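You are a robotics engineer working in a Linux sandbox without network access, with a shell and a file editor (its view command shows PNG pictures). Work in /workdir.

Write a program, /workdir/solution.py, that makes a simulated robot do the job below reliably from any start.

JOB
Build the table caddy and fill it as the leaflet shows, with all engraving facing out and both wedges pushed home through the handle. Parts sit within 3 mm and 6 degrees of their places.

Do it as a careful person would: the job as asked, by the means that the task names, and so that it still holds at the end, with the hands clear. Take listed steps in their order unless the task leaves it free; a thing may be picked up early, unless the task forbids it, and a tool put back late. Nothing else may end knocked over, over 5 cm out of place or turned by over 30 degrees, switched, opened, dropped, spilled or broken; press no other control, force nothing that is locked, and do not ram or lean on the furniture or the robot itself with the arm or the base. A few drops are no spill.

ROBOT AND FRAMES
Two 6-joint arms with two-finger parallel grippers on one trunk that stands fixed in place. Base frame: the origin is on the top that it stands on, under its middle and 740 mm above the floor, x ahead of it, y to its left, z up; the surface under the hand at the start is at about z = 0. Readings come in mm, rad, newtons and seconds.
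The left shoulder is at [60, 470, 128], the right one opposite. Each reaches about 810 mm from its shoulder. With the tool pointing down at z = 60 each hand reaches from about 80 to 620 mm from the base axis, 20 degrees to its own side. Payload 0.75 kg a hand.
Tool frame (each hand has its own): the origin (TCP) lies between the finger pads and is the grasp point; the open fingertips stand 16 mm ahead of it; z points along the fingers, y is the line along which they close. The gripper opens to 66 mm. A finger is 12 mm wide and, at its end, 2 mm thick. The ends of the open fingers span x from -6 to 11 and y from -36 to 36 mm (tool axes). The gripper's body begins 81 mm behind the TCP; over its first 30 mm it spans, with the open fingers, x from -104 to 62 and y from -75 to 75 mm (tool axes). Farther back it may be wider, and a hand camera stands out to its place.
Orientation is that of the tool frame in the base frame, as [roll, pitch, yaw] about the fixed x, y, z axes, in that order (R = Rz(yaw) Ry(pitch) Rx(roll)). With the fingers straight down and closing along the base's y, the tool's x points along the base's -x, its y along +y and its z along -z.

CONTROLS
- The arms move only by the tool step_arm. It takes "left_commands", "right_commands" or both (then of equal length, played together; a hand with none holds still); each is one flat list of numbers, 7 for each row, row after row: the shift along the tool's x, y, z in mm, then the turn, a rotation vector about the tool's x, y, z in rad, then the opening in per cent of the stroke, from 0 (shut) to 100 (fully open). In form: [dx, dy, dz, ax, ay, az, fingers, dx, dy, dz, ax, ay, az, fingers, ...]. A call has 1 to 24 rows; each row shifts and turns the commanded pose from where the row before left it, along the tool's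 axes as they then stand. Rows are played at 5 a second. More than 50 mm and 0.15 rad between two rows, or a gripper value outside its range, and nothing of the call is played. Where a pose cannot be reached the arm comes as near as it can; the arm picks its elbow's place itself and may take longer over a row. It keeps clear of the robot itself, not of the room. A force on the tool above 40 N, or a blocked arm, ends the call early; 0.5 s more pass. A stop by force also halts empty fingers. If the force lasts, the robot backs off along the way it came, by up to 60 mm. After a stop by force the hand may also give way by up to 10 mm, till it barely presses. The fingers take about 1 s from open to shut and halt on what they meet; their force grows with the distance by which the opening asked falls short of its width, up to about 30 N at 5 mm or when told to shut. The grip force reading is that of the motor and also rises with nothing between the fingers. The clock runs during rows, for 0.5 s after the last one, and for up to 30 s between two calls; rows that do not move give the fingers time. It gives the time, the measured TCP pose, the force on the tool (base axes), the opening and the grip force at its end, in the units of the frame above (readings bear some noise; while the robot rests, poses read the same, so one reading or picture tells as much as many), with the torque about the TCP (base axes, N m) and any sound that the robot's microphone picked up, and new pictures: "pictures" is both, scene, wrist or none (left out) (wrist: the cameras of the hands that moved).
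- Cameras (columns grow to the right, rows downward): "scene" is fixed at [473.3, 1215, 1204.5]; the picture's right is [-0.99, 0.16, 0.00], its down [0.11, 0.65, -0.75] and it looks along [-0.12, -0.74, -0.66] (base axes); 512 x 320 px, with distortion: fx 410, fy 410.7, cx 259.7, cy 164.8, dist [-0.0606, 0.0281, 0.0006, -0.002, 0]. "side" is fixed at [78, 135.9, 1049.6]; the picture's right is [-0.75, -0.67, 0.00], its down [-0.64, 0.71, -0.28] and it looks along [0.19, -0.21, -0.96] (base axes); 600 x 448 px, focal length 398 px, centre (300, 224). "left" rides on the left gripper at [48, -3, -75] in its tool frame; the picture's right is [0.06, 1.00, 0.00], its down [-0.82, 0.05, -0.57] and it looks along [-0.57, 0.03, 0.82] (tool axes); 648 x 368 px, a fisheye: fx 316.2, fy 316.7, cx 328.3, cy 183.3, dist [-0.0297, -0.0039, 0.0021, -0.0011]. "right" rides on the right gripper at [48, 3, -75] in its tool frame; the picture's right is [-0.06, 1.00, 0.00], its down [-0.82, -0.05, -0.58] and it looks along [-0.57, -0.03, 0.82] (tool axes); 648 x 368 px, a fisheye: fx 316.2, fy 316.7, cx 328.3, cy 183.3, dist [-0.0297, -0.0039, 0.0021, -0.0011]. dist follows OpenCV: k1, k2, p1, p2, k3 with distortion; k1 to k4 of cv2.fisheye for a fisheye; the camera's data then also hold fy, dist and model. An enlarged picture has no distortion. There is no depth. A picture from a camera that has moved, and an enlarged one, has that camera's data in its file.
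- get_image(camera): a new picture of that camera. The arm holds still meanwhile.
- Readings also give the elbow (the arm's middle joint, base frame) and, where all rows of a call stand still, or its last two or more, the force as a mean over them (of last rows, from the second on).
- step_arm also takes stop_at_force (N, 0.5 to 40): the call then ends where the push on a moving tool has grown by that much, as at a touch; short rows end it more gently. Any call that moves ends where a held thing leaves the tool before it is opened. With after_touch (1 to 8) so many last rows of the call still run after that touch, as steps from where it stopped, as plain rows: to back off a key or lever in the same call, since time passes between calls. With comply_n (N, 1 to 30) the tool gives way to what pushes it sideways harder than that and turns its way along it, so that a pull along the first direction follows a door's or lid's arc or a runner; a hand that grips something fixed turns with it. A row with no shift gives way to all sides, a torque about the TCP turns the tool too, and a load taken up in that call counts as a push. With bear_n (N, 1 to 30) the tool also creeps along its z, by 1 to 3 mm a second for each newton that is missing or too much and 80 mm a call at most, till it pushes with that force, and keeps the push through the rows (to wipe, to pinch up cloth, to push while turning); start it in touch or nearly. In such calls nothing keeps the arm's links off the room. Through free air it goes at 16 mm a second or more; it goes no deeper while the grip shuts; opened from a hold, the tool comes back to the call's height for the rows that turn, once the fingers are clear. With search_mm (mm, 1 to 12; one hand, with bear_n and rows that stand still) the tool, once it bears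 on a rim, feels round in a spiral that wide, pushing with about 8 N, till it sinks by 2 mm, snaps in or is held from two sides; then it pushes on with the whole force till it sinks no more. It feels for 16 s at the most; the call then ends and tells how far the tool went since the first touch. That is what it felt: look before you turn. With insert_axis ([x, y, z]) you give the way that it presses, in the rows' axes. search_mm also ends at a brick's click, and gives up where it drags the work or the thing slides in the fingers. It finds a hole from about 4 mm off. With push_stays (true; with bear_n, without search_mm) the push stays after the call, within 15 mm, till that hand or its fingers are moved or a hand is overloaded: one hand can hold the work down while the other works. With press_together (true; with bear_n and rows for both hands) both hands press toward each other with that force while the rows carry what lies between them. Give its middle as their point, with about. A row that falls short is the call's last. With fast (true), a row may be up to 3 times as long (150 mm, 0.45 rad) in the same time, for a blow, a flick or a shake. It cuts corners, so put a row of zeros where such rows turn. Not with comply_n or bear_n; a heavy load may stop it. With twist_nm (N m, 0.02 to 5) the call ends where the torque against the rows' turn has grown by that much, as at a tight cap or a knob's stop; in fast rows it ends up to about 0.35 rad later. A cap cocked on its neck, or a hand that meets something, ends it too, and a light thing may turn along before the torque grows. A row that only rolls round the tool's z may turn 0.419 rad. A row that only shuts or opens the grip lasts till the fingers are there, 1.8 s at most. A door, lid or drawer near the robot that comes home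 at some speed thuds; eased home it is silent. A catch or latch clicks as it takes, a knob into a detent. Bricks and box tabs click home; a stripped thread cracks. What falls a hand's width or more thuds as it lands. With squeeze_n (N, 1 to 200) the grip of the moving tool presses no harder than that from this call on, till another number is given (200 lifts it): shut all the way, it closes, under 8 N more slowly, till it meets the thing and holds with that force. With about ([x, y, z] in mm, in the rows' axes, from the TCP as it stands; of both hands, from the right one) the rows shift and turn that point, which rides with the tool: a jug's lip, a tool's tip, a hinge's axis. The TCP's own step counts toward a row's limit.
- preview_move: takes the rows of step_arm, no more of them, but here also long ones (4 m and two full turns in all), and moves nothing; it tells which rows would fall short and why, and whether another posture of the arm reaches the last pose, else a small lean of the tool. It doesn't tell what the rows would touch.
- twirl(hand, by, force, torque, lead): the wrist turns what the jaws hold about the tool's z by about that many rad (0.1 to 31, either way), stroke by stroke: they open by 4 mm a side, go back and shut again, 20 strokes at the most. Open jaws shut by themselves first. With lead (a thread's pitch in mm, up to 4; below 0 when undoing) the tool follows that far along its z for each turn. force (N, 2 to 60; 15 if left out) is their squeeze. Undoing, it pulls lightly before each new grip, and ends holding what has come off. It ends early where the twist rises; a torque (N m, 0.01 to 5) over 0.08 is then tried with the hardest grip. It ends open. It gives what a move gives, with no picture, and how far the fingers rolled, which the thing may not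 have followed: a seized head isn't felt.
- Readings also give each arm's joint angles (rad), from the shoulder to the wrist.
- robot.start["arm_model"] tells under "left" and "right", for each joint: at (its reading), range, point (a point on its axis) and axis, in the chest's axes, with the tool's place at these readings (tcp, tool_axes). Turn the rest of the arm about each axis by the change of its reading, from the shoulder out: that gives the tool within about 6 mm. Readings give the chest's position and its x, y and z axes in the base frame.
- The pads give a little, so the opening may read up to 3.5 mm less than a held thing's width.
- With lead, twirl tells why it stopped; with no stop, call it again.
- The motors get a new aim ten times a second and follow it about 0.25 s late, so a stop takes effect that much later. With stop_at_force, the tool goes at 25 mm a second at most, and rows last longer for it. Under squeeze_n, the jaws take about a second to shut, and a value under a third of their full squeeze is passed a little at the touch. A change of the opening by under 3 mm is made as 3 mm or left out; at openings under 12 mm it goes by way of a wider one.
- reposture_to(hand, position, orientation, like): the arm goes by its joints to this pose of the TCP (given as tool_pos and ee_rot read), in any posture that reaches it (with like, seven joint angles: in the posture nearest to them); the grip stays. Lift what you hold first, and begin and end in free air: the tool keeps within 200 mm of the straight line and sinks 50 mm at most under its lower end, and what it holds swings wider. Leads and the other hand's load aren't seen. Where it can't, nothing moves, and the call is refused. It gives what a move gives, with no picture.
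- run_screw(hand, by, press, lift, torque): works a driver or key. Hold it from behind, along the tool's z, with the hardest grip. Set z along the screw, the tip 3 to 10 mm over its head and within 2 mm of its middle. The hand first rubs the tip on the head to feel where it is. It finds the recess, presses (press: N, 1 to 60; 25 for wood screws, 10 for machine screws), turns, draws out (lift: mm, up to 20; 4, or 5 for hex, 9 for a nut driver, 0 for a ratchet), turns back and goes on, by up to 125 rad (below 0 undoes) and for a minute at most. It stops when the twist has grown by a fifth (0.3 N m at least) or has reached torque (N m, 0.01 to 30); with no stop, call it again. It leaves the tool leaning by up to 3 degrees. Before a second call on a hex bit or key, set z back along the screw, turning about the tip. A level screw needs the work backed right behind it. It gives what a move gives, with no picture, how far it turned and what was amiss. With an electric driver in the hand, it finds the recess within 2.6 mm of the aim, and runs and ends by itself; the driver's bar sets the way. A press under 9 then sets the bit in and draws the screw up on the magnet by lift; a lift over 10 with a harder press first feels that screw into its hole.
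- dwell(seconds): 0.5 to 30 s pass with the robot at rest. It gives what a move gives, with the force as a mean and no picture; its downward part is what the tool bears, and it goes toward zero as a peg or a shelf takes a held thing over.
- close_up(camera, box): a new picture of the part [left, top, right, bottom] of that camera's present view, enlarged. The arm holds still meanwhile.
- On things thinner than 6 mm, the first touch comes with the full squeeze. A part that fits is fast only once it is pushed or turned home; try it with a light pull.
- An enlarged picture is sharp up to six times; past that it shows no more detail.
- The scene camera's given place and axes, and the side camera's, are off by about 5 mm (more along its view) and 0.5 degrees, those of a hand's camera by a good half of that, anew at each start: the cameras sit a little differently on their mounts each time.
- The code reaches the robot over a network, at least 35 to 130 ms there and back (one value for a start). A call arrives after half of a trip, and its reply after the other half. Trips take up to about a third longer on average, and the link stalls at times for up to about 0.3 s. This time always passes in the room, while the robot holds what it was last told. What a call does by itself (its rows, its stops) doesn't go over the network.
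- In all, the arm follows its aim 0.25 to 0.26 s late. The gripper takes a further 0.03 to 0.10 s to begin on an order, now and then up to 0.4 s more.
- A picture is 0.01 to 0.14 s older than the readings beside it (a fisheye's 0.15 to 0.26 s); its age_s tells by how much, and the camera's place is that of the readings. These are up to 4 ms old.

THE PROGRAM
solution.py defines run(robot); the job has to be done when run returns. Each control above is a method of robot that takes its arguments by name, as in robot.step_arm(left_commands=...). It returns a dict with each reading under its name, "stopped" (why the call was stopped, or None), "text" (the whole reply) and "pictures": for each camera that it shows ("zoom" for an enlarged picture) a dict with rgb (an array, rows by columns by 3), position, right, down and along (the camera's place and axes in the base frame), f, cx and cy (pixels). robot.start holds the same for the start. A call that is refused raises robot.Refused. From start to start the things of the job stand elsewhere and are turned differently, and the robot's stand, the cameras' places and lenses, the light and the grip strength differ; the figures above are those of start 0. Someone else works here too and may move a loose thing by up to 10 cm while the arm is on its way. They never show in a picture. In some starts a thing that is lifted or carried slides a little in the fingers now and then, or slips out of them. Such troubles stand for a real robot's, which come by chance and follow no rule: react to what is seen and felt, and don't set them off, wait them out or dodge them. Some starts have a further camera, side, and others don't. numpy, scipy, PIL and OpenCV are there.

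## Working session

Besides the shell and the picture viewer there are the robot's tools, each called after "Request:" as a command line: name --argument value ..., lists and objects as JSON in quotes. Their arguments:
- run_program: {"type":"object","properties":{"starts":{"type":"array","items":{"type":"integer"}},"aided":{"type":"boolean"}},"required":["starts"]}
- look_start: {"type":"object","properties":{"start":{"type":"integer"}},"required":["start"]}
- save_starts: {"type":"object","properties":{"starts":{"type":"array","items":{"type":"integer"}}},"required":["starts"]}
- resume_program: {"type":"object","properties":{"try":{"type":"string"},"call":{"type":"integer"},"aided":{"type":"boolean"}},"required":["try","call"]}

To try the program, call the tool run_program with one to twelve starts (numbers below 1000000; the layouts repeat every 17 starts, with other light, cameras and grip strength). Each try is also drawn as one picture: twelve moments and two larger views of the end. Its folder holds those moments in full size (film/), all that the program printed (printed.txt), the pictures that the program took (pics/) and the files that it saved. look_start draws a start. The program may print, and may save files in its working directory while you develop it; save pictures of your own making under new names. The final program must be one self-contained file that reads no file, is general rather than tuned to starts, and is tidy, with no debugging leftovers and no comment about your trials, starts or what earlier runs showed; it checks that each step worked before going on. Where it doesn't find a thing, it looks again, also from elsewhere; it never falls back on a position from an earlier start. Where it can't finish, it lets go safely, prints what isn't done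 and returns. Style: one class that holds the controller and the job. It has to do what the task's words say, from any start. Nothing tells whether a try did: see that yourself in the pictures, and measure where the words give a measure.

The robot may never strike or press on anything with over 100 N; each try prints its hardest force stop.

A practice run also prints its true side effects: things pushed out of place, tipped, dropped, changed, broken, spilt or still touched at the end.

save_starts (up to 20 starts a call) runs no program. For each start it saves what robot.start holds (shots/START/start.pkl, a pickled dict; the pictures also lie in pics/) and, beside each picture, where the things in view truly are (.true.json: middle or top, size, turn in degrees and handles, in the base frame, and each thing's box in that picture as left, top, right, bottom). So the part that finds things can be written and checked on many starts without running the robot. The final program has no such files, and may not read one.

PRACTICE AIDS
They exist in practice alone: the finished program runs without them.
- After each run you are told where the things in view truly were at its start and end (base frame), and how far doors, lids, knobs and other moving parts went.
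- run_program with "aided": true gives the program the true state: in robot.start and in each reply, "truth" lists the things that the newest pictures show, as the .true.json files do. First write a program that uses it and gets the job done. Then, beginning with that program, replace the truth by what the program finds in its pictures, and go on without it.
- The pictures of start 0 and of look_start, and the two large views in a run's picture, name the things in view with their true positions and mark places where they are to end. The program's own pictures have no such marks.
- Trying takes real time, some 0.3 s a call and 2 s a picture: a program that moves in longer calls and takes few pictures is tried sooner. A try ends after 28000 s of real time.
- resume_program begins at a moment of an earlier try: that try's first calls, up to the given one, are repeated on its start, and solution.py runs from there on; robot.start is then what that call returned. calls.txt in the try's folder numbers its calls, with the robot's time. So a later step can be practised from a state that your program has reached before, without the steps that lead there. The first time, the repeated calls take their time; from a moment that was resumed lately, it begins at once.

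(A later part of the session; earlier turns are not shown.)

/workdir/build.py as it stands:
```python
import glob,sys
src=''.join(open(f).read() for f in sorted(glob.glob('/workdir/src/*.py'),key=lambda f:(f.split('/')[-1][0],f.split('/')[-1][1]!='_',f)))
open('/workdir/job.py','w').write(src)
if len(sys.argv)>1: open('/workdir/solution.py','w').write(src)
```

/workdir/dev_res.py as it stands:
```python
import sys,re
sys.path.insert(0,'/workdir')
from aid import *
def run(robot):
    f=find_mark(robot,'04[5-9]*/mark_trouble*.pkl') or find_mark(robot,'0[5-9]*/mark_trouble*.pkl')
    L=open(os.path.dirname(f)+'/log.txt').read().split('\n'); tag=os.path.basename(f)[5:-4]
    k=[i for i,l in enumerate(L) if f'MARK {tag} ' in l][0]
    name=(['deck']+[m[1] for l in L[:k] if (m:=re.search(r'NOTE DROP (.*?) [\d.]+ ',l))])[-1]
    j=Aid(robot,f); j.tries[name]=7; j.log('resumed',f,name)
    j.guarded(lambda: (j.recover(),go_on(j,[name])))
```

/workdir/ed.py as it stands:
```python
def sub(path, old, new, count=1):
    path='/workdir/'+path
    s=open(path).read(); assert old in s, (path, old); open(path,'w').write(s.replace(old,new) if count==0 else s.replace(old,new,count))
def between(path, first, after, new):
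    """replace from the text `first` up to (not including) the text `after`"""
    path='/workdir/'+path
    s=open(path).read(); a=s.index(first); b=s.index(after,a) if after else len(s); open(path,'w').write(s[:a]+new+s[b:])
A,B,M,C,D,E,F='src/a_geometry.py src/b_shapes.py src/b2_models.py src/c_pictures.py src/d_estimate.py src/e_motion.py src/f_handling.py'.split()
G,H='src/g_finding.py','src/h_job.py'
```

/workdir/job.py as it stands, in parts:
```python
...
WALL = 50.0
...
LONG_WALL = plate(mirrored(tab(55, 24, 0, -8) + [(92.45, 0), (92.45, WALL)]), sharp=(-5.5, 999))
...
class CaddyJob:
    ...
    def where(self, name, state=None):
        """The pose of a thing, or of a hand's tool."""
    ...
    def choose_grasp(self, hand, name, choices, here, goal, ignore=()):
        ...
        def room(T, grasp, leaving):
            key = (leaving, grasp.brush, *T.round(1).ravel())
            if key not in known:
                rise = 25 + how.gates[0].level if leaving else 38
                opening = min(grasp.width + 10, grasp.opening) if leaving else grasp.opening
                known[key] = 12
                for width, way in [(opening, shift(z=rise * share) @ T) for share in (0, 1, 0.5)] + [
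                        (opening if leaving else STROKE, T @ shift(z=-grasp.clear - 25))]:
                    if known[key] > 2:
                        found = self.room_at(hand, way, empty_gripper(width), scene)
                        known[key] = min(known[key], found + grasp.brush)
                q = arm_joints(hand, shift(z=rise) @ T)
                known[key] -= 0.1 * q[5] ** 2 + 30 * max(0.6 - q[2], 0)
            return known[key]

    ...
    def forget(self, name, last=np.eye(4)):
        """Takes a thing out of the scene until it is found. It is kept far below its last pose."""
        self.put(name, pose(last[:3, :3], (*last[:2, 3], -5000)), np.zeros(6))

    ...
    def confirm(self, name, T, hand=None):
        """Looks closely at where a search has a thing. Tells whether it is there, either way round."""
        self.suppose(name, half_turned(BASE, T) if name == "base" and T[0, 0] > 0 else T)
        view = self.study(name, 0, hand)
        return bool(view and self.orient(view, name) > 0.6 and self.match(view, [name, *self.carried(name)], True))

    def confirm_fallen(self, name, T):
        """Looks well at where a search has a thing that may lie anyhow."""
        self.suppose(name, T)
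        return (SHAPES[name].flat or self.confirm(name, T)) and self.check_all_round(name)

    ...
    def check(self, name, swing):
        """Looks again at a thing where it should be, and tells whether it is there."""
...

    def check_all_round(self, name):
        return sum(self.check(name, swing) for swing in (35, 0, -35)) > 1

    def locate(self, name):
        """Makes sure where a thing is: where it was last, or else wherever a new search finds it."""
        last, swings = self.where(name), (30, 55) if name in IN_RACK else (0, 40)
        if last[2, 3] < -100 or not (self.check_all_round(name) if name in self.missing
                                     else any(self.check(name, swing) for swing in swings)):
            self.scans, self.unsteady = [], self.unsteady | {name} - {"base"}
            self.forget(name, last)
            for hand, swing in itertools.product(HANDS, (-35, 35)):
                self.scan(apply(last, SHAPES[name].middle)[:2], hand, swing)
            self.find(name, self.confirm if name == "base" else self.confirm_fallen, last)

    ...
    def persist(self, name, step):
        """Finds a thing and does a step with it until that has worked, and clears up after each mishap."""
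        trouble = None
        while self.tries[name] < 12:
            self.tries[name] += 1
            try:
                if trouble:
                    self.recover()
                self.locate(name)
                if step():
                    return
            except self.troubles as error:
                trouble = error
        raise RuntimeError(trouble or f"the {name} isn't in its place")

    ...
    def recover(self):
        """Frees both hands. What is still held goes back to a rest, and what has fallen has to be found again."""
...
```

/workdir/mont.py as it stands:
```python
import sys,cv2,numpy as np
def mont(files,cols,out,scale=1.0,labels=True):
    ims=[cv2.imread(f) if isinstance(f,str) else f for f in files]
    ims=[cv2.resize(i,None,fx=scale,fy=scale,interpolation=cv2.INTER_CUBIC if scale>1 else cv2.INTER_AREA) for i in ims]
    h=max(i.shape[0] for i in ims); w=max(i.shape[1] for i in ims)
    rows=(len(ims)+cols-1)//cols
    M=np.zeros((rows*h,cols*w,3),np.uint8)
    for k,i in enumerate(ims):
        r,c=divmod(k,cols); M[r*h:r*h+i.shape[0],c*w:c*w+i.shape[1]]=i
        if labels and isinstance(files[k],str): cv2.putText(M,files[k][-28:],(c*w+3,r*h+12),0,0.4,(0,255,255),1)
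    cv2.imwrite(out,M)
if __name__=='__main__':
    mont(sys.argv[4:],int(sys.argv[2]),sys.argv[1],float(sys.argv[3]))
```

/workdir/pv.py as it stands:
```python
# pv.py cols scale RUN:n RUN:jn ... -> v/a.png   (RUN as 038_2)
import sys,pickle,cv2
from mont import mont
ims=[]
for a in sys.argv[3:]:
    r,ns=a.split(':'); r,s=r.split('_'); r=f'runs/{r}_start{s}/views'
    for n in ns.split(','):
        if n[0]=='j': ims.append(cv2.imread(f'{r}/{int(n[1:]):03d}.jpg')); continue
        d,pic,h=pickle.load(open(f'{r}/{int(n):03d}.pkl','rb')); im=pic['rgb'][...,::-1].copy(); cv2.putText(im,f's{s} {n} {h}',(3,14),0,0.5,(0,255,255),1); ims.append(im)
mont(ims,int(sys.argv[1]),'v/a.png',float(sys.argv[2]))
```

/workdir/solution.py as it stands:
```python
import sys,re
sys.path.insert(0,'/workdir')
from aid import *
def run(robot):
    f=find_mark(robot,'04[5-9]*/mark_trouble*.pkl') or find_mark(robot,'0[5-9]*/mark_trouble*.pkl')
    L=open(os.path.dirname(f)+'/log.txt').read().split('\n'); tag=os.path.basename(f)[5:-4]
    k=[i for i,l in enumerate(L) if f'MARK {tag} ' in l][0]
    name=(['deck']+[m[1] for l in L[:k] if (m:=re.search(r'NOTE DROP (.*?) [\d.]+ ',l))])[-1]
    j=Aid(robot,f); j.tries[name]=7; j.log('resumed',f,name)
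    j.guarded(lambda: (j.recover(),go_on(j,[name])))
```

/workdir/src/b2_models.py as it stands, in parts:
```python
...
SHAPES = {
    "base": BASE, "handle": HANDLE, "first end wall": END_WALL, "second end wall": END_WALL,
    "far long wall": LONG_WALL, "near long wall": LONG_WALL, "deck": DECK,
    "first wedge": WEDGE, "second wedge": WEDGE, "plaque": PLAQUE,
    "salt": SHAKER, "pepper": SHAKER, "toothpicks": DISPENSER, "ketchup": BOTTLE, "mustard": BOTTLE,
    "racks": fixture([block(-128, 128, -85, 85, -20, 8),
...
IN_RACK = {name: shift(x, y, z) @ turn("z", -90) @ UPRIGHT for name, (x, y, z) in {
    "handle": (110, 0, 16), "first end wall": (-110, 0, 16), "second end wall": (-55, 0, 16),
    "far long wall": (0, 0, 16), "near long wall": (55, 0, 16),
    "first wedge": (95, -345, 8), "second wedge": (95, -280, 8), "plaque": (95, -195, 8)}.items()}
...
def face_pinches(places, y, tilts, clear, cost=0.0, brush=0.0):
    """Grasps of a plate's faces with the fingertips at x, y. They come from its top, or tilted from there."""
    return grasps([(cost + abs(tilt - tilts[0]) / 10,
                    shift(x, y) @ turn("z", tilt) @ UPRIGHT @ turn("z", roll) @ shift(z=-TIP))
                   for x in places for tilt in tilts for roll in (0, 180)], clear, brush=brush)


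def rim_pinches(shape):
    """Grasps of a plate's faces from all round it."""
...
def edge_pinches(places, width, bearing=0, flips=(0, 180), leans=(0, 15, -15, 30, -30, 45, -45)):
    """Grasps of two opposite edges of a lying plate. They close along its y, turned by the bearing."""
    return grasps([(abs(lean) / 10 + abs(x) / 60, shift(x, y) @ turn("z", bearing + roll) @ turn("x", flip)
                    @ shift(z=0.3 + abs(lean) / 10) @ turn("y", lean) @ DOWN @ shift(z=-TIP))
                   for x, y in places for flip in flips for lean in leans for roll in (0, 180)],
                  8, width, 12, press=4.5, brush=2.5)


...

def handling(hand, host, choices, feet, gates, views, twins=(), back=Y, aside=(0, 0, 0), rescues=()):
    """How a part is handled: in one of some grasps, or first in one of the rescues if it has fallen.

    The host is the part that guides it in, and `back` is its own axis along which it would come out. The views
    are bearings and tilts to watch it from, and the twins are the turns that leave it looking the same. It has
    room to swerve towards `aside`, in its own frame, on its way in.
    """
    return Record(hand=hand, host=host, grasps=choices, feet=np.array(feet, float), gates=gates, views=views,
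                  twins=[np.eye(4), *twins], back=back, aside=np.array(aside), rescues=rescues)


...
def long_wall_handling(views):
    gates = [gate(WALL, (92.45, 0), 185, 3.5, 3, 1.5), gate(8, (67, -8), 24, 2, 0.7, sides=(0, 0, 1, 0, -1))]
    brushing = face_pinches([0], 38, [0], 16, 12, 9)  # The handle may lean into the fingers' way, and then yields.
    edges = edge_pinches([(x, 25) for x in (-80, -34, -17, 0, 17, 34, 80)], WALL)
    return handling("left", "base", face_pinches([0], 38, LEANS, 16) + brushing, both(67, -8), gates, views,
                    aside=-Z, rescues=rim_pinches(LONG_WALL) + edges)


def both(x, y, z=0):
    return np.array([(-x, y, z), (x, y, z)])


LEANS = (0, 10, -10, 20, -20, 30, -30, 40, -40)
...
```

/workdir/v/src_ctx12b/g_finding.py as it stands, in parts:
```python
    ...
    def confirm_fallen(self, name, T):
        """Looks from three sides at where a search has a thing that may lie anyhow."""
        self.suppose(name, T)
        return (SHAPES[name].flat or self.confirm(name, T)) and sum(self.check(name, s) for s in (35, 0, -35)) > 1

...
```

```bash
cd /workdir; grep -E "NOTE|CHECK|HOME|vs place|approach|FALLEN|STOP|GRASP (l|r)|truth|SEIZ|ENTER|SINK|DRAG" runs/057_start87/log.txt | cut -c1-200; echo; grep -E "NOTE|CHECK|HOME|vs place|approach|FALLEN|STOP|GRASP (l|r)|SEIZ|ENTER|SINK|DRAG" runs/058_start89/log.txt | cut -c1-200
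```

```text
[1566] FALLEN far long wall 0.51 [271.  36.  86.] n [-0.28 -0.88 -0.38] x [ 0.94 -0.33  0.06] 4 3.2s
[1578] CHECK far long wall 35 True [272.1  35.1  85.7] n [-0.29 -0.89 -0.36]
[1582] CHECK far long wall 0 True [272.   34.8  85. ] n [-0.28 -0.89 -0.35]
[1586] CHECK far long wall -35 True [272.1  34.3  84.7] n [-0.28 -0.89 -0.35]
[1590] CHECK base 0 True [231.6  21.3   5.5] n [ 0. -0.  1.]
[1590] GRASP left far long wall -6.7 w 5.6 at [ 0. 38.  0.] skew [0. 0. 0.] q [-71.  40.  53.  16. 101. -51.] [-71.  40.  60.  -0.  80. -72.] z [ 0.17  0.31 -0.93] [-0.  0. -1.] 0.0s
[1590] GRASP left far long wall -6.7 w 5.6 at [ 0. 38.  0.] skew [0. 0. 0.] q [-71.  40.  53.  16. 101. -51.] [-71.  40.  60.  -0.  80. -72.] z [ 0.17  0.31 -0.93] [-0.  0. -1.] 0.0s
[1590] approach left far long wall [269.  30. 101.] z [ 0.17  0.31 -0.93] y [0.29 0.89 0.35]
[1608] STOP stopped in row 10 (left hand): the force on the tool passed its limit at 40 N (the readings are from after the stop); the commanded pose is now the measured one ["left joints allow a turn 
[1608] NOTE the left arm was stopped: stopped in row 10 (left hand): the force on the tool passed its limit at 40 N (the readings are from after the stop); the commanded pose is now the measured one |
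[1615] CHECK far long wall 30 True [272.1  35.2  85.3] n [-0.28 -0.89 -0.35]
[1620] CHECK base 0 True [232.   21.4   5.5] n [ 0. -0.  1.]
[1620] GRASP left far long wall -7.0 w 5.6 at [ 0. 38.  0.] skew [0. 0. 0.] q [-71.  39.  55.  15. 100. 128.] [-71.  40.  61.  -0.  80. 107.] z [ 0.17  0.32 -0.93] [-0.  0. -1.] 0.1s
[1620] GRASP left far long wall -7.0 w 5.6 at [ 0. 38.  0.] skew [0. 0. 0.] q [-71.  39.  55.  15. 100. 128.] [-71.  40.  61.  -0.  80. 107.] z [ 0.17  0.32 -0.93] [-0.  0. -1.] 0.1s
[1620] approach left far long wall [269.  30. 101.] z [ 0.17  0.32 -0.93] y [-0.28 -0.89 -0.35]
[1641] NOTE the far long wall isn't where it was | RuntimeError step fetch pick pick seize seize close_on approach approach look
[1658] CHECK far long wall 35 False [269.8  40.   85.1] n [-0.33 -0.88 -0.35]
[1662] CHECK far long wall 0 False [269.5  40.1  85.1] n [-0.33 -0.88 -0.35]
[1666] CHECK far long wall -35 False [269.5  40.2  85.1] n [-0.33 -0.88 -0.35]
[1692] FALLEN far long wall 0.47 [269.  38.  67.] n [-0.17 -0.92 -0.35] x [ 0.87 -0.31  0.39] 4 3.2s
[1704] CHECK far long wall 35 True [268.4  38.7  66.5] n [-0.17 -0.92 -0.35]
[1708] CHECK far long wall 0 True [269.9  37.5  66. ] n [-0.19 -0.92 -0.35]
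[1712] CHECK far long wall -35 True [269.5  37.9  65.9] n [-0.2  -0.92 -0.35]
[1717] CHECK base 0 True [231.6  21.3   5.5] n [ 0. -0.  1.]
[1717] GRASP left far long wall -9.4 w 5.6 at [ 0. 38.  0.] skew [0. 0. 0.] q [-78.  32.  75.  30.  83. -69.] [-71.  40.  60.  -0.  80. -72.] z [ 0.46  0.22 -0.86] [-0.  0. -1.] 0.1s
[1717] GRASP left far long wall -9.4 w 5.6 at [ 0. 38.  0.] skew [0. 0. 0.] q [-78.  32.  75.  30.  83. -69.] [-71.  40.  60.  -0.  80. -72.] z [ 0.46  0.22 -0.86] [-0.  0. -1.] 0.1s
[1717] approach left far long wall [262.  33.  80.] z [ 0.46  0.22 -0.86] y [0.18 0.93 0.34]
[1769] STOP stopped in row 10 (left hand): the force on the tool passed its limit at 42 N (the readings are from after the stop); the commanded pose is now the measured one ["left joints allow a turn 
[1769] NOTE the left arm was stopped: stopped in row 10 (left hand): the force on the tool passed its limit at 42 N (the readings are from after the stop); the commanded pose is now the measured one |
[1778] CHECK far long wall 30 True [266.5  38.9  65.8] n [-0.16 -0.93 -0.33]
[1783] CHECK base 0 True [232.9  21.6   5.5] n [ 0. -0.  1.]
[1783] GRASP left far long wall -11.6 w 5.6 at [ 0. 38.  0.] skew [0. 0. 0.] q [-78.  32.  75.  30.  83. -70.] [-71.  40.  60.  -0.  80. -72.] z [ 0.46  0.23 -0.86] [-0.  0. -1.] 0.1s
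[1783] GRASP left far long wall -11.6 w 5.6 at [ 0. 38.  0.] skew [0. 0. 0.] q [-78.  32.  75.  30.  83. -70.] [-71.  40.  60.  -0.  80. -72.] z [ 0.46  0.23 -0.86] [-0.  0. -1.] 0.0s
[1783] approach left far long wall [259.  35.  80.] z [ 0.46  0.23 -0.86] y [0.16 0.93 0.33]
[1815] STOP stopped in row 10 (left hand): the force on the tool passed its limit at 43 N (the readings are from after the stop); the commanded pose is now the measured one ["left joints allow a turn 
[1815] NOTE the left arm was stopped: stopped in row 10 (left hand): the force on the tool passed its limit at 43 N (the readings are from after the stop); the commanded pose is now the measured one |
[1827] CHECK far long wall 30 True [265.9  39.1  65.7] n [-0.15 -0.93 -0.34]
[1831] CHECK base 0 True [233.4  21.6   5.4] n [ 0. -0.  1.]
[1831] GRASP left far long wall -5.8 w 5.6 at [ 0. 38.  0.] skew [0. 0. 0.] q [-71.  40.  60.  -0.  80. -72.] z [-0.  0. -1.] 0.1s
[1831] GRASP left far long wall -5.9 w 5.6 at [ 0. 38.  0.] skew [0. 0. 0.] q [-71.  40.  60.  -0.  80. 108.] z [-0.  0. -1.] 0.0s
[1831] GRASP left far long wall -5.8 w 5.6 at [ 0. 38.  0.] skew [0. 0. 0.] q [-71.  40.  60.  -0.  80. -72.] z [-0.  0. -1.] 0.0s
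[1831] GRASP right far long wall 7.6 w 5.6 at [76. 19.  0.] skew [0. 0. 0.] q [46. 50. 44. 39. 93. 49.] z [-0.53  0.36 -0.77] 0.3s
[1831] GRASP left far long wall 10.5 w 5.6 at [86. 34.  0.] skew [0. 0. 0.] q [-71.  41.  53.  31.  91. -58.] z [ 0.46  0.24 -0.86] 0.2s
[1837] approach right far long wall [334.  18.  94.] z [-0.53  0.36 -0.77] y [0.15 0.93 0.34]
[1841] NOTE the far long wall isn't where it was | RuntimeError step rescue rescue pick pick seize seize close_on approach approach look
[1841] NOTE FAILED the far long wall isn't where it was

[1336] CHECK far long wall 30 True [226.5 -43.7  45.8] n [-0.27 -0.96 -0.07]
[1350] far long wall vs place [ 2.1 14.2 -2.   4.1 -8.4  0.9]
[1350] NOTE not home far long wall
[1361] CHECK base 0 True [232.   11.7   5.8] n [ 0. -0.  1.]
[1361] GRASP left far long wall 5.9 w 5.6 at [ 0. 38.  0.] skew [0. 0. 0.] q [-73.  45.  49.   3.  89. -57.] z [ 0.03  0.06 -1.  ] 0.0s
[1361] approach left far long wall [226. -45.  64.] z [ 0.03  0.06 -1.  ] y [0.28 0.96 0.07]
[1365] NOTE the far long wall isn't where it was | RuntimeError step seize seize close_on approach approach look
[1373] CHECK far long wall 35 True [226.7 -43.3  46.9] n [-0.27 -0.96 -0.07]
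[1377] CHECK far long wall 0 True [222.6 -41.8  48.7] n [-0.27 -0.96 -0.06]
[1382] CHECK far long wall -35 True [222.2 -41.7  47.7] n [-0.27 -0.96 -0.08]
[1393] far long wall vs place [-2.  16.  -3.5  4.3 -8.4  2. ]
[1393] NOTE not home far long wall
[1405] CHECK base 0 True [232.4  12.    5.7] n [ 0. -0.  1.]
[1405] GRASP left far long wall 5.9 w 5.6 at [ 0. 38.  0.] skew [0. 0. 0.] q [-74.  43.  52.   4.  88. 121.] z [ 0.05  0.07 -1.  ] 0.1s
[1405] approach left far long wall [222. -42.  65.] z [ 0.05  0.07 -1.  ] y [-0.27 -0.96 -0.08]
[1414] NOTE the far long wall isn't where it was | RuntimeError step seize seize close_on approach approach look
[1427] CHECK far long wall 35 True [223.  -41.   49.3] n [-0.26 -0.96 -0.06]
[1430] CHECK far long wall 0 True [223.9 -41.1  49.9] n [-0.25 -0.97 -0.05]
[1434] CHECK far long wall -35 True [223.3 -41.2  49.3] n [-0.25 -0.97 -0.07]
[1453] far long wall vs place [-0.5 17.7 -3.7  3.6 -7.2  3.7]
[1453] NOTE not home far long wall
[1464] CHECK base 0 True [232.   11.9   5.7] n [ 0. -0.  1.]
[1464] GRASP left far long wall 3.8 w 5.6 at [ 0. 38.  0.] skew [0. 0. 0.] q [-71.  48.  43.  -3.  96. -57.] z [-0.08  0.09 -0.99] 0.0s
[1464] approach left far long wall [222. -42.  67.] z [-0.08  0.09 -0.99] y [0.25 0.97 0.07]
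[1469] NOTE the far long wall isn't where it was | RuntimeError step seize seize close_on approach approach look
[1476] CHECK far long wall 35 True [224. -41.  51.] n [-0.24 -0.97 -0.05]
[1478] CHECK far long wall 0 True [223.6 -41.2  48.7] n [-0.24 -0.97 -0.08]
[1484] CHECK far long wall -35 True [224.2 -41.   49.7] n [-0.23 -0.97 -0.08]
[1504] far long wall vs place [ 1.2 18.2 -4.4  4.2 -6.2  5.9]
[1504] NOTE not home far long wall
[1515] CHECK base 0 True [231.8  12.    5.7] n [ 0. -0.  1.]
[1515] GRASP left far long wall 4.0 w 5.6 at [ 0. 38.  0.] skew [0. 0. 0.] q [-72.  46.  46.  -1.  94. 121.] z [-0.05  0.1  -0.99] 0.1s
[1515] approach left far long wall [221. -41.  67.] z [-0.05  0.1  -0.99] y [-0.23 -0.97 -0.08]
[1524] NOTE the far long wall isn't where it was | RuntimeError step seize seize close_on approach approach look
[1536] CHECK far long wall 35 True [222.9 -39.8  50. ] n [-0.22 -0.97 -0.09]
[1539] CHECK far long wall 0 True [222.4 -39.3  50.5] n [-0.22 -0.97 -0.1 ]
[1544] CHECK far long wall -35 True [222.6 -39.   51.7] n [-0.21 -0.97 -0.09]
[1563] far long wall vs place [-0.1 20.3 -6.1  4.6 -4.9  7.3]
[1563] NOTE not home far long wall
[1573] CHECK base 0 True [231.7  11.4   5.7] n [ 0. -0.  1.]
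[1573] GRASP left far long wall 2.8 w 5.6 at [ 0. 38.  0.] skew [0. 0. 0.] q [-77.  39.  60.  12.  81. -68.] z [ 0.2   0.04 -0.98] 0.1s
[1573] approach left far long wall [216. -40.  68.] z [ 0.2   0.04 -0.98] y [0.18 0.98 0.08]
[1578] NOTE the far long wall isn't where it was | RuntimeError step seize seize close_on approach approach look
[1578] NOTE FAILED the far long wall isn't where it was
```

```bash
cd /workdir && grep -E " fit " runs/058_start89/log.txt | sed -n 1,40p | sed -E "s/'(base|handle|first end wall|second end wall|near long wall|deck|plaque|first wedge|second wedge)': \([0-9., ]+\),? ?//g" | cut -c1-120; ls runs/058_start89/views | head -3
```

```text
[1336] fit 233 left rough {'far long wall': (0.78, 190), } 0.32s
[1336] fit 233 left rough {'far long wall': (0.82, 174), } 0.18s
[1336] fit 233 left rough {'far long wall': (0.28, 189), } 0.17s
[1336] fit 233 left rough {'far long wall': (0.78, 190), } 0.16s
[1341] fit 234 right rough {'far long wall': (0.05, 149), } 0.33s
[1341] fit 234 right rough {'far long wall': (0.06, 149), } 0.22s
[1341] fit 234 right rough {'far long wall': (0.05, 149), } 0.22s
[1341] fit 234 right rough {} 0.18s
[1341] fit 234 right rough {} 0.15s
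[1350] fit 235 right rough {'far long wall': (0.12, 188), } 0.34s
[1350] fit 235 right rough {'far long wall': (0.1, 188), } 0.21s
[1350] fit 235 right rough {'far long wall': (0.12, 188), } 0.21s
[1350] fit 235 right rough {} 0.18s
[1361] fit 236 left rough {'far long wall': (0.8, 169), } 0.33s
[1365] fit 237 left rough {'far long wall': (0.13, 110), } 0.36s
[1365] fit 237 left rough {'far long wall': (0.12, 109), } 0.19s
[1365] fit 237 left rough {'far long wall': (0.13, 110), } 0.19s
[1365] fit 237 left rough {} 0.11s
[1373] fit 238 left rough {'far long wall': (0.8, 188), } 0.31s
[1373] fit 238 left rough {'far long wall': (0.79, 190), } 0.17s
[1377] fit 239 left rough {'far long wall': (0.79, 189), } 0.36s
[1377] fit 239 left rough {'far long wall': (0.78, 187), } 0.21s
[1382] fit 240 left rough {'far long wall': (0.7, 176), } 0.34s
[1382] fit 240 left rough {'far long wall': (0.7, 176), } 0.18s
[1382] fit 240 left rough {'far long wall': (0.7, 176), } 0.18s
[1386] fit 241 right rough {'far long wall': (0.06, 147), } 0.44s
[1386] fit 241 right rough {'far long wall': (0.06, 147), } 0.21s
[1386] fit 241 right rough {'far long wall': (0.05, 146), } 0.18s
[1386] fit 241 right rough {'far long wall': (0.05, 146), } 0.17s
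[1386] fit 241 right rough {} 0.13s
[1386] fit 241 right rough {} 0.11s
[1393] fit 242 right rough {'far long wall': (0.14, 190), } 0.37s
[1393] fit 242 right rough {'far long wall': (0.15, 191), } 0.24s
[1393] fit 242 right rough {} 0.19s
[1405] fit 243 left rough {'far long wall': (0.77, 163), } 0.41s
[1405] fit 243 left rough {'far long wall': (0.8, 162), } 0.26s
[1414] fit 244 left rough {'far long wall': (0.25, 104), } 0.21s
[1414] fit 244 left rough {'far long wall': (0.22, 104), } 0.09s
[1414] fit 244 left rough {} 0.08s
[1427] fit 245 left rough {'far long wall': (0.85, 181), } 0.31s
233.jpg
233.pkl
234.jpg
```

```bash
cd /workdir && python3 pv.py 3 0.8 058_89:j233,j239,j240,234,235,237
```

```text
(no output)
```

View /workdir/v/a.png

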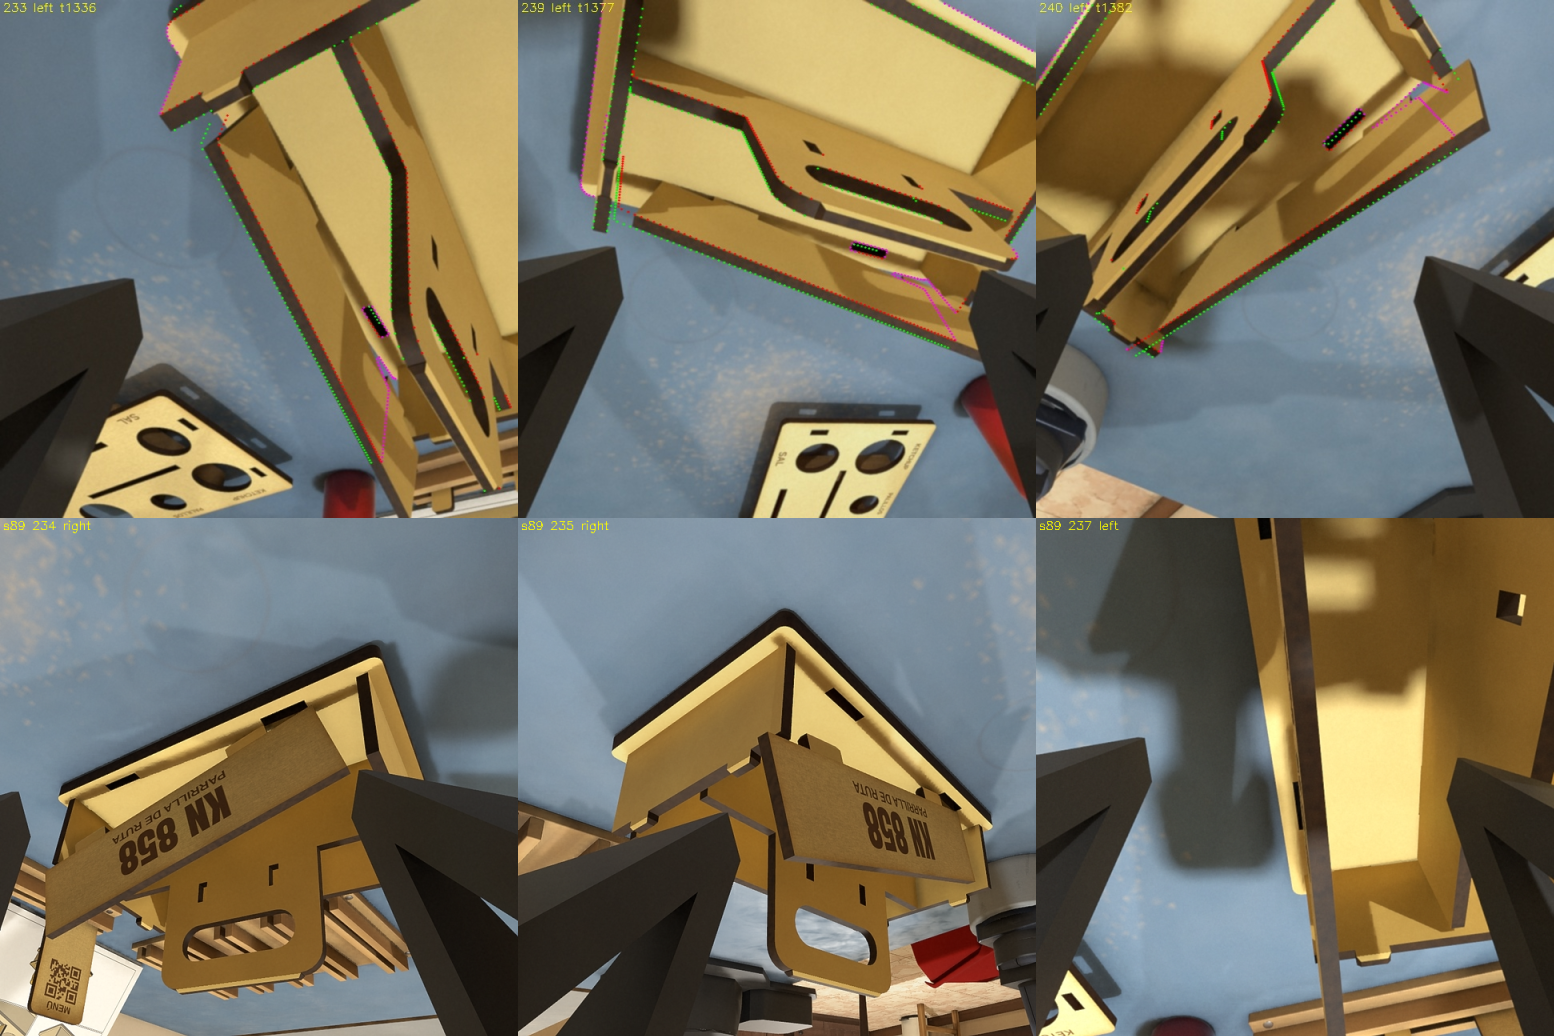

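```bash
cd /workdir && cat > e1.py <<'EOF'
from ed import *
sub(G,'''(SHAPES[name].flat or self.confirm(name, T)) and self.check_all_round(name)''','''(SHAPES[name].flat or self.confirm(name, T)) and sum(self.check(name, s) for s in (35, 0, -35)) > 1''')
sub(G,'''        """Looks well at where a search has a thing that may lie anyhow."""''','''        """Looks from three sides at where a search has a thing that may lie anyhow."""''')
between(G,'    def check_all_round(self, name):','            self.scans, self.unsteady','''    def locate(self, name):
        """Makes sure where a thing is: where it was last, or else wherever a new search finds it."""
        last, swings = self.where(name), (30, 55) if name in IN_RACK else (0, 40)
        if last[2, 3] < -100 or not any(self.check(name, swing) for swing in swings):
''')
sub(H,'''                    self.recover()
                self.locate(name)''','''                    self.recover()
                    if name in self.missing:
                        self.forget(name, self.where(name))
                self.locate(name)''')
between(M,'''    brushing = face_pinches(''','''\n\ndef both(''','''    edges = edge_pinches([(x, 25) for x in (-80, -34, -17, 0, 17, 34, 80)], WALL)
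    return handling("left", "base", face_pinches([0], 38, LEANS, 16), both(67, -8), gates, views, aside=-Z,
                    rescues=rim_pinches(LONG_WALL) + edges, give=9)
''')
sub(M,'''aside=(0, 0, 0), rescues=()):''','''aside=(0, 0, 0), rescues=(), give=0):''')
sub(M,'''    room to swerve towards `aside`, in its own frame, on its way in.
''','''    room to swerve towards `aside`, in its own frame, on its way in. A part that leans beside its place can
    `give` way to the fingers by so much.
''')
sub(M,'''aside=np.array(aside), rescues=rescues)''','''aside=np.array(aside), rescues=rescues, give=give)''')
sub(F,'''found + grasp.brush)''','''found + grasp.brush + leaving * how.give)''')
EOF
python3 e1.py && python3 build.py && cp dev_res.py solution.py && grep -hE "GRASP left (near|far) long wall" runs/04[5-8]*/log.txt | grep -oE "z \[.*" | cut -c1-60 | awk '{print}' | sort | uniq -c | sort -rn | head -8
```

```text
     30 z [ 0. -0. -1.] 0.0s
     30 z [ 0.  0. -1.] 0.0s
      4 z [-0.01 -0.   -1.  ] 0.0s
      4 z [-0. -0. -1.] 0.0s
      4 z [ 0.01  0.   -1.  ] [ 0.  0. -1.] 0.1s
      4 z [ 0.01  0.   -1.  ] 0.0s
      4 z [ 0.  0. -1.] [-0.  0. -1.] 0.1s
      3 z [ 0.01 -0.   -1.  ] [ 0.  0. -1.] 0.1s
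```

Request:
resume_program --try "055_start87" --call 701 --aided true

```text
start 87: the program ran to its end; ended at 2257 s after 407 calls; force stops 0; side effects: none; picture: runs/059_start87/film.png
truly, at the start (base frame, mm): caddy base middle [246.0, -108.0, 5.0], turned 177.0 degrees; caddy end wall middle [240.0, 245.0, 40.0], turned -90.0 degrees; engraved caddy wall middle [350.0, 245.0, 37.0], turned -90.0 degrees; caddy end wall middle [295.0, 245.0, 40.0], turned -90.0 degrees; engraved caddy wall middle [405.0, 245.0, 37.0], turned -90.0 degrees; caddy handle middle [460.0, 245.0, 75.0], turned -90.0 degrees; ketchup bottle middle [427.0, -200.0, 73.0], turned 3.0 degrees; mustard bottle middle [447.0, -294.0, 73.0], turned -135.0 degrees; salt shaker middle [198.0, -488.0, 44.0], turned 79.0 degrees; pepper shaker middle [519.0, -356.0, 44.0], turned -3.0 degrees; toothpick dispenser middle [553.0, -485.0, 44.0], turned -138.0 degrees; caddy deck middle [261.0, -254.0, 22.0], turned -103.0 degrees; caddy wedge middle [445.0, -37.0, 24.0], turned -90.0 degrees; caddy wedge middle [445.0, -102.0, 24.0], turned -90.0 degrees; menu plaque middle [445.0, 50.0, 64.0], turned -90.0 degrees; caddy leaflet middle [609.0, 30.0, 133.0], turned -89.0 degrees
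truly, at the end (base frame, mm): caddy base middle [230.0, 24.0, 5.0], turned -179.0 degrees; caddy end wall middle [326.0, 26.0, 34.0], turned 91.0 degrees; engraved caddy wall middle [231.0, -32.0, 31.0], turned 1.0 degrees; caddy end wall middle [134.0, 23.0, 34.0], turned -89.0 degrees; engraved caddy wall middle [230.0, 80.0, 31.0], turned -179.0 degrees; caddy handle middle [230.0, 24.0, 69.0], turned 1.0 degrees; ketchup bottle middle [427.0, -200.0, 73.0], turned 3.0 degrees; mustard bottle middle [447.0, -294.0, 73.0], turned -135.0 degrees; salt shaker middle [198.0, -488.0, 44.0], turned 79.0 degrees; pepper shaker middle [519.0, -356.0, 44.0], turned -3.0 degrees; toothpick dispenser middle [553.0, -485.0, 44.0], turned -138.0 degrees; caddy deck middle [261.0, -253.0, 22.0], turned -104.0 degrees; caddy wedge middle [445.0, -37.0, 24.0], turned -90.0 degrees; caddy wedge middle [445.0, -102.0, 24.0], turned -90.0 degrees; menu plaque middle [445.0, 50.0, 64.0], turned -90.0 degrees
```

Request:
resume_program --try "055_start89" --call 694 --aided true

```text
start 89: the program ran to its end; ended at 1540 s after 107 calls; force stops 0; side effects: none; picture: runs/060_start89/film.png
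truly, at the start (base frame, mm): caddy base middle [196.0, 42.0, 5.0], turned -44.0 degrees; caddy end wall middle [240.0, 245.0, 40.0], turned -90.0 degrees; engraved caddy wall middle [350.0, 245.0, 37.0], turned -90.0 degrees; caddy end wall middle [295.0, 245.0, 40.0], turned -90.0 degrees; engraved caddy wall middle [405.0, 245.0, 37.0], turned -90.0 degrees; caddy handle middle [460.0, 245.0, 75.0], turned -90.0 degrees; ketchup bottle middle [431.0, -168.0, 73.0], turned 90.0 degrees; mustard bottle middle [440.0, -569.0, 73.0], turned -69.0 degrees; salt shaker middle [469.0, -442.0, 44.0], turned 102.0 degrees; pepper shaker middle [592.0, -287.0, 44.0], turned 18.0 degrees; toothpick dispenser middle [239.0, -550.0, 44.0], turned -49.0 degrees; caddy deck middle [315.0, -290.0, 23.0], turned -90.0 degrees; caddy wedge middle [445.0, -37.0, 24.0], turned -90.0 degrees; caddy wedge middle [445.0, -102.0, 24.0], turned -90.0 degrees; menu plaque middle [445.0, 50.0, 64.0], turned -90.0 degrees; caddy leaflet middle [601.0, 1.0, 133.0], turned -94.0 degrees
truly, at the end (base frame, mm): caddy base middle [226.0, 12.0, 5.0], turned -7.0 degrees; caddy end wall middle [322.0, 1.0, 34.0], turned -97.0 degrees; engraved caddy wall middle [220.0, -43.0, 31.0], turned -7.0 degrees; caddy end wall middle [131.0, 24.0, 34.0], turned -97.0 degrees; engraved caddy wall middle [233.0, 68.0, 31.0], turned 173.0 degrees; caddy handle middle [226.0, 13.0, 69.0], turned -7.0 degrees; ketchup bottle middle [431.0, -168.0, 73.0], turned 90.0 degrees; mustard bottle middle [440.0, -569.0, 73.0], turned -69.0 degrees; salt shaker middle [469.0, -442.0, 44.0], turned 102.0 degrees; pepper shaker middle [592.0, -287.0, 44.0], turned 18.0 degrees; toothpick dispenser middle [239.0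, -550.0, 44.0], turned -49.0 degrees; caddy deck middle [315.0, -290.0, 23.0], turned -90.0 degrees; caddy wedge middle [445.0, -37.0, 24.0], turned -90.0 degrees; caddy wedge middle [445.0, -102.0, 24.0], turned -90.0 degrees; menu plaque middle [445.0, 50.0, 64.0], turned -90.0 degrees
```

```bash
cd /workdir; cp -r src v/src_ctx13a; grep -E "NOTE|HOME|vs place|FALLEN|STOP|SEIZ|ENTER|SINK|DRAG|WAYS.*(left|right)|MEET|RESC" runs/059_start87/log.txt | cut -c1-160
```

```text
[1566] FALLEN far long wall 0.48 [271.  35.  85.] n [-0.29 -0.89 -0.36] x [ 0.94 -0.33  0.06] 4 3.1s
[1609] SEIZED right far long wall opening 4.4
[1611] MEET far long wall 1 [ 0. 38.  0.] [314.  44. 334. 172. -40. -99.] 1.2s
[1627] WAYS far long wall 216 [0.96 0.74] right
[1649] SEIZED left far long wall opening 4.6
[1662] RESCUED far long wall
[1708] ENTER far long wall 50.0 -3.5 True [-3.6  2.  -9.7 -3.8  2.6 -1.8] F [1.1, -1.3, 2.2]
[1713] SINK far long wall 44.0 True [-4.2  1.1 -5.  -4.1  0.9 -4.5] F [-2.4, 9.6, -1.5] base [ 232.   21. -179.]
[1718] SINK far long wall 16 True [-2.  -2.8  0.8 -2.  -3.1  1.9] F [0.9, -1.3, 1.7] base [ 232.   21. -179.]
[1754] ENTER far long wall 8 0 False [ 0.6 -1.2 -0.6  0.6 -1.  -0.6] F [-1.8, 7.0, 5.4]
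[1771] ENTER far long wall 8 0 False [ 0.3 -1.  -0.5  0.3 -0.5 -0.4] F [1.2, 0.1, 8.6]
[1806] ENTER far long wall 8 -2 False [ 1.1 -0.8 -0.4  1.   0.4  1.2] F [4.3, -4.5, 4.3]
[1848] ENTER far long wall 8 0 False [ 0.4 -1.  -0.1  0.4 -0.7 -0.7] F [-1.6, 7.9, 6.9]
[1888] ENTER far long wall 8 2 False [ 1.4  0.7  3.   1.3 -1.7  0. ] F [-5.3, 5.3, 5.8]
[1945] ENTER far long wall 50.0 -3.5 True [ -3.    1.8 -10.2  -3.2   1.5  -2.9] F [-1.4, 7.7, -1.5]
[1949] SINK far long wall 44.0 True [-4.4  0.7 -4.9 -4.4  1.1 -4.5] F [-3.5, 9.7, -2.4] base [ 232.   21. -179.]
[1956] SINK far long wall 16 True [-1.8 -3.4  1.5 -1.8 -2.9  2.3] F [1.4, -2.0, 1.8] base [ 232.   21. -179.]
[2000] ENTER far long wall 8 0 False [ 0.1 -3.4 -0.1  0.  -3.2  0. ] F [2.3, -5.4, 11.1]
[2027] ENTER far long wall 8 0 False [ 0.5 -1.2 -0.5  0.5 -1.2 -0.2] F [-0.9, 4.2, 6.8]
[2062] ENTER far long wall 8 -2 False [-0.3 -0.6 -1.8 -0.3  0.   2.9] F [-0.3, 4.0, 1.6]
[2097] ENTER far long wall 8 0 False [-0.  -1.  -0.2 -0.  -0.9 -0.1] F [-1.3, 6.6, 4.4]
[2122] ENTER far long wall 8 2 False [ 1.9 -0.9  0.5  1.9 -2.3  0. ] F [-5.0, 2.4, 6.4]
[2202] ENTER far long wall 50.0 -3.5 True [ -1.7  -0.3 -10.5  -1.9   0.6  -2.8] F [-1.8, 7.1, -0.8]
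[2207] SINK far long wall 44.0 True [-4.2 -0.2 -4.1 -4.2  0.4 -3.3] F [-1.3, 2.4, 0.1] base [ 231.   22. -180.]
[2212] SINK far long wall 16 True [-1.7 -2.4  0.5 -1.8 -1.4  1.5] F [0.9, -2.4, 2.1] base [ 231.   22. -180.]
[2220] ENTER far long wall 8 0 True [ 0.6  0.5 -5.7  0.6  0.4 -6. ] F [1.9, -1.6, 2.4]
[2223] SINK far long wall 0 True [ 0.  -0.  -0.1  0.  -0.   0. ] F [3.1, -7.1, 8.6] base [ 231.   22. -180.]
[2237] far long wall vs place [ 0.  -0.3  0.1  0.1  0.  -0. ]
[2237] HOME far long wall
```

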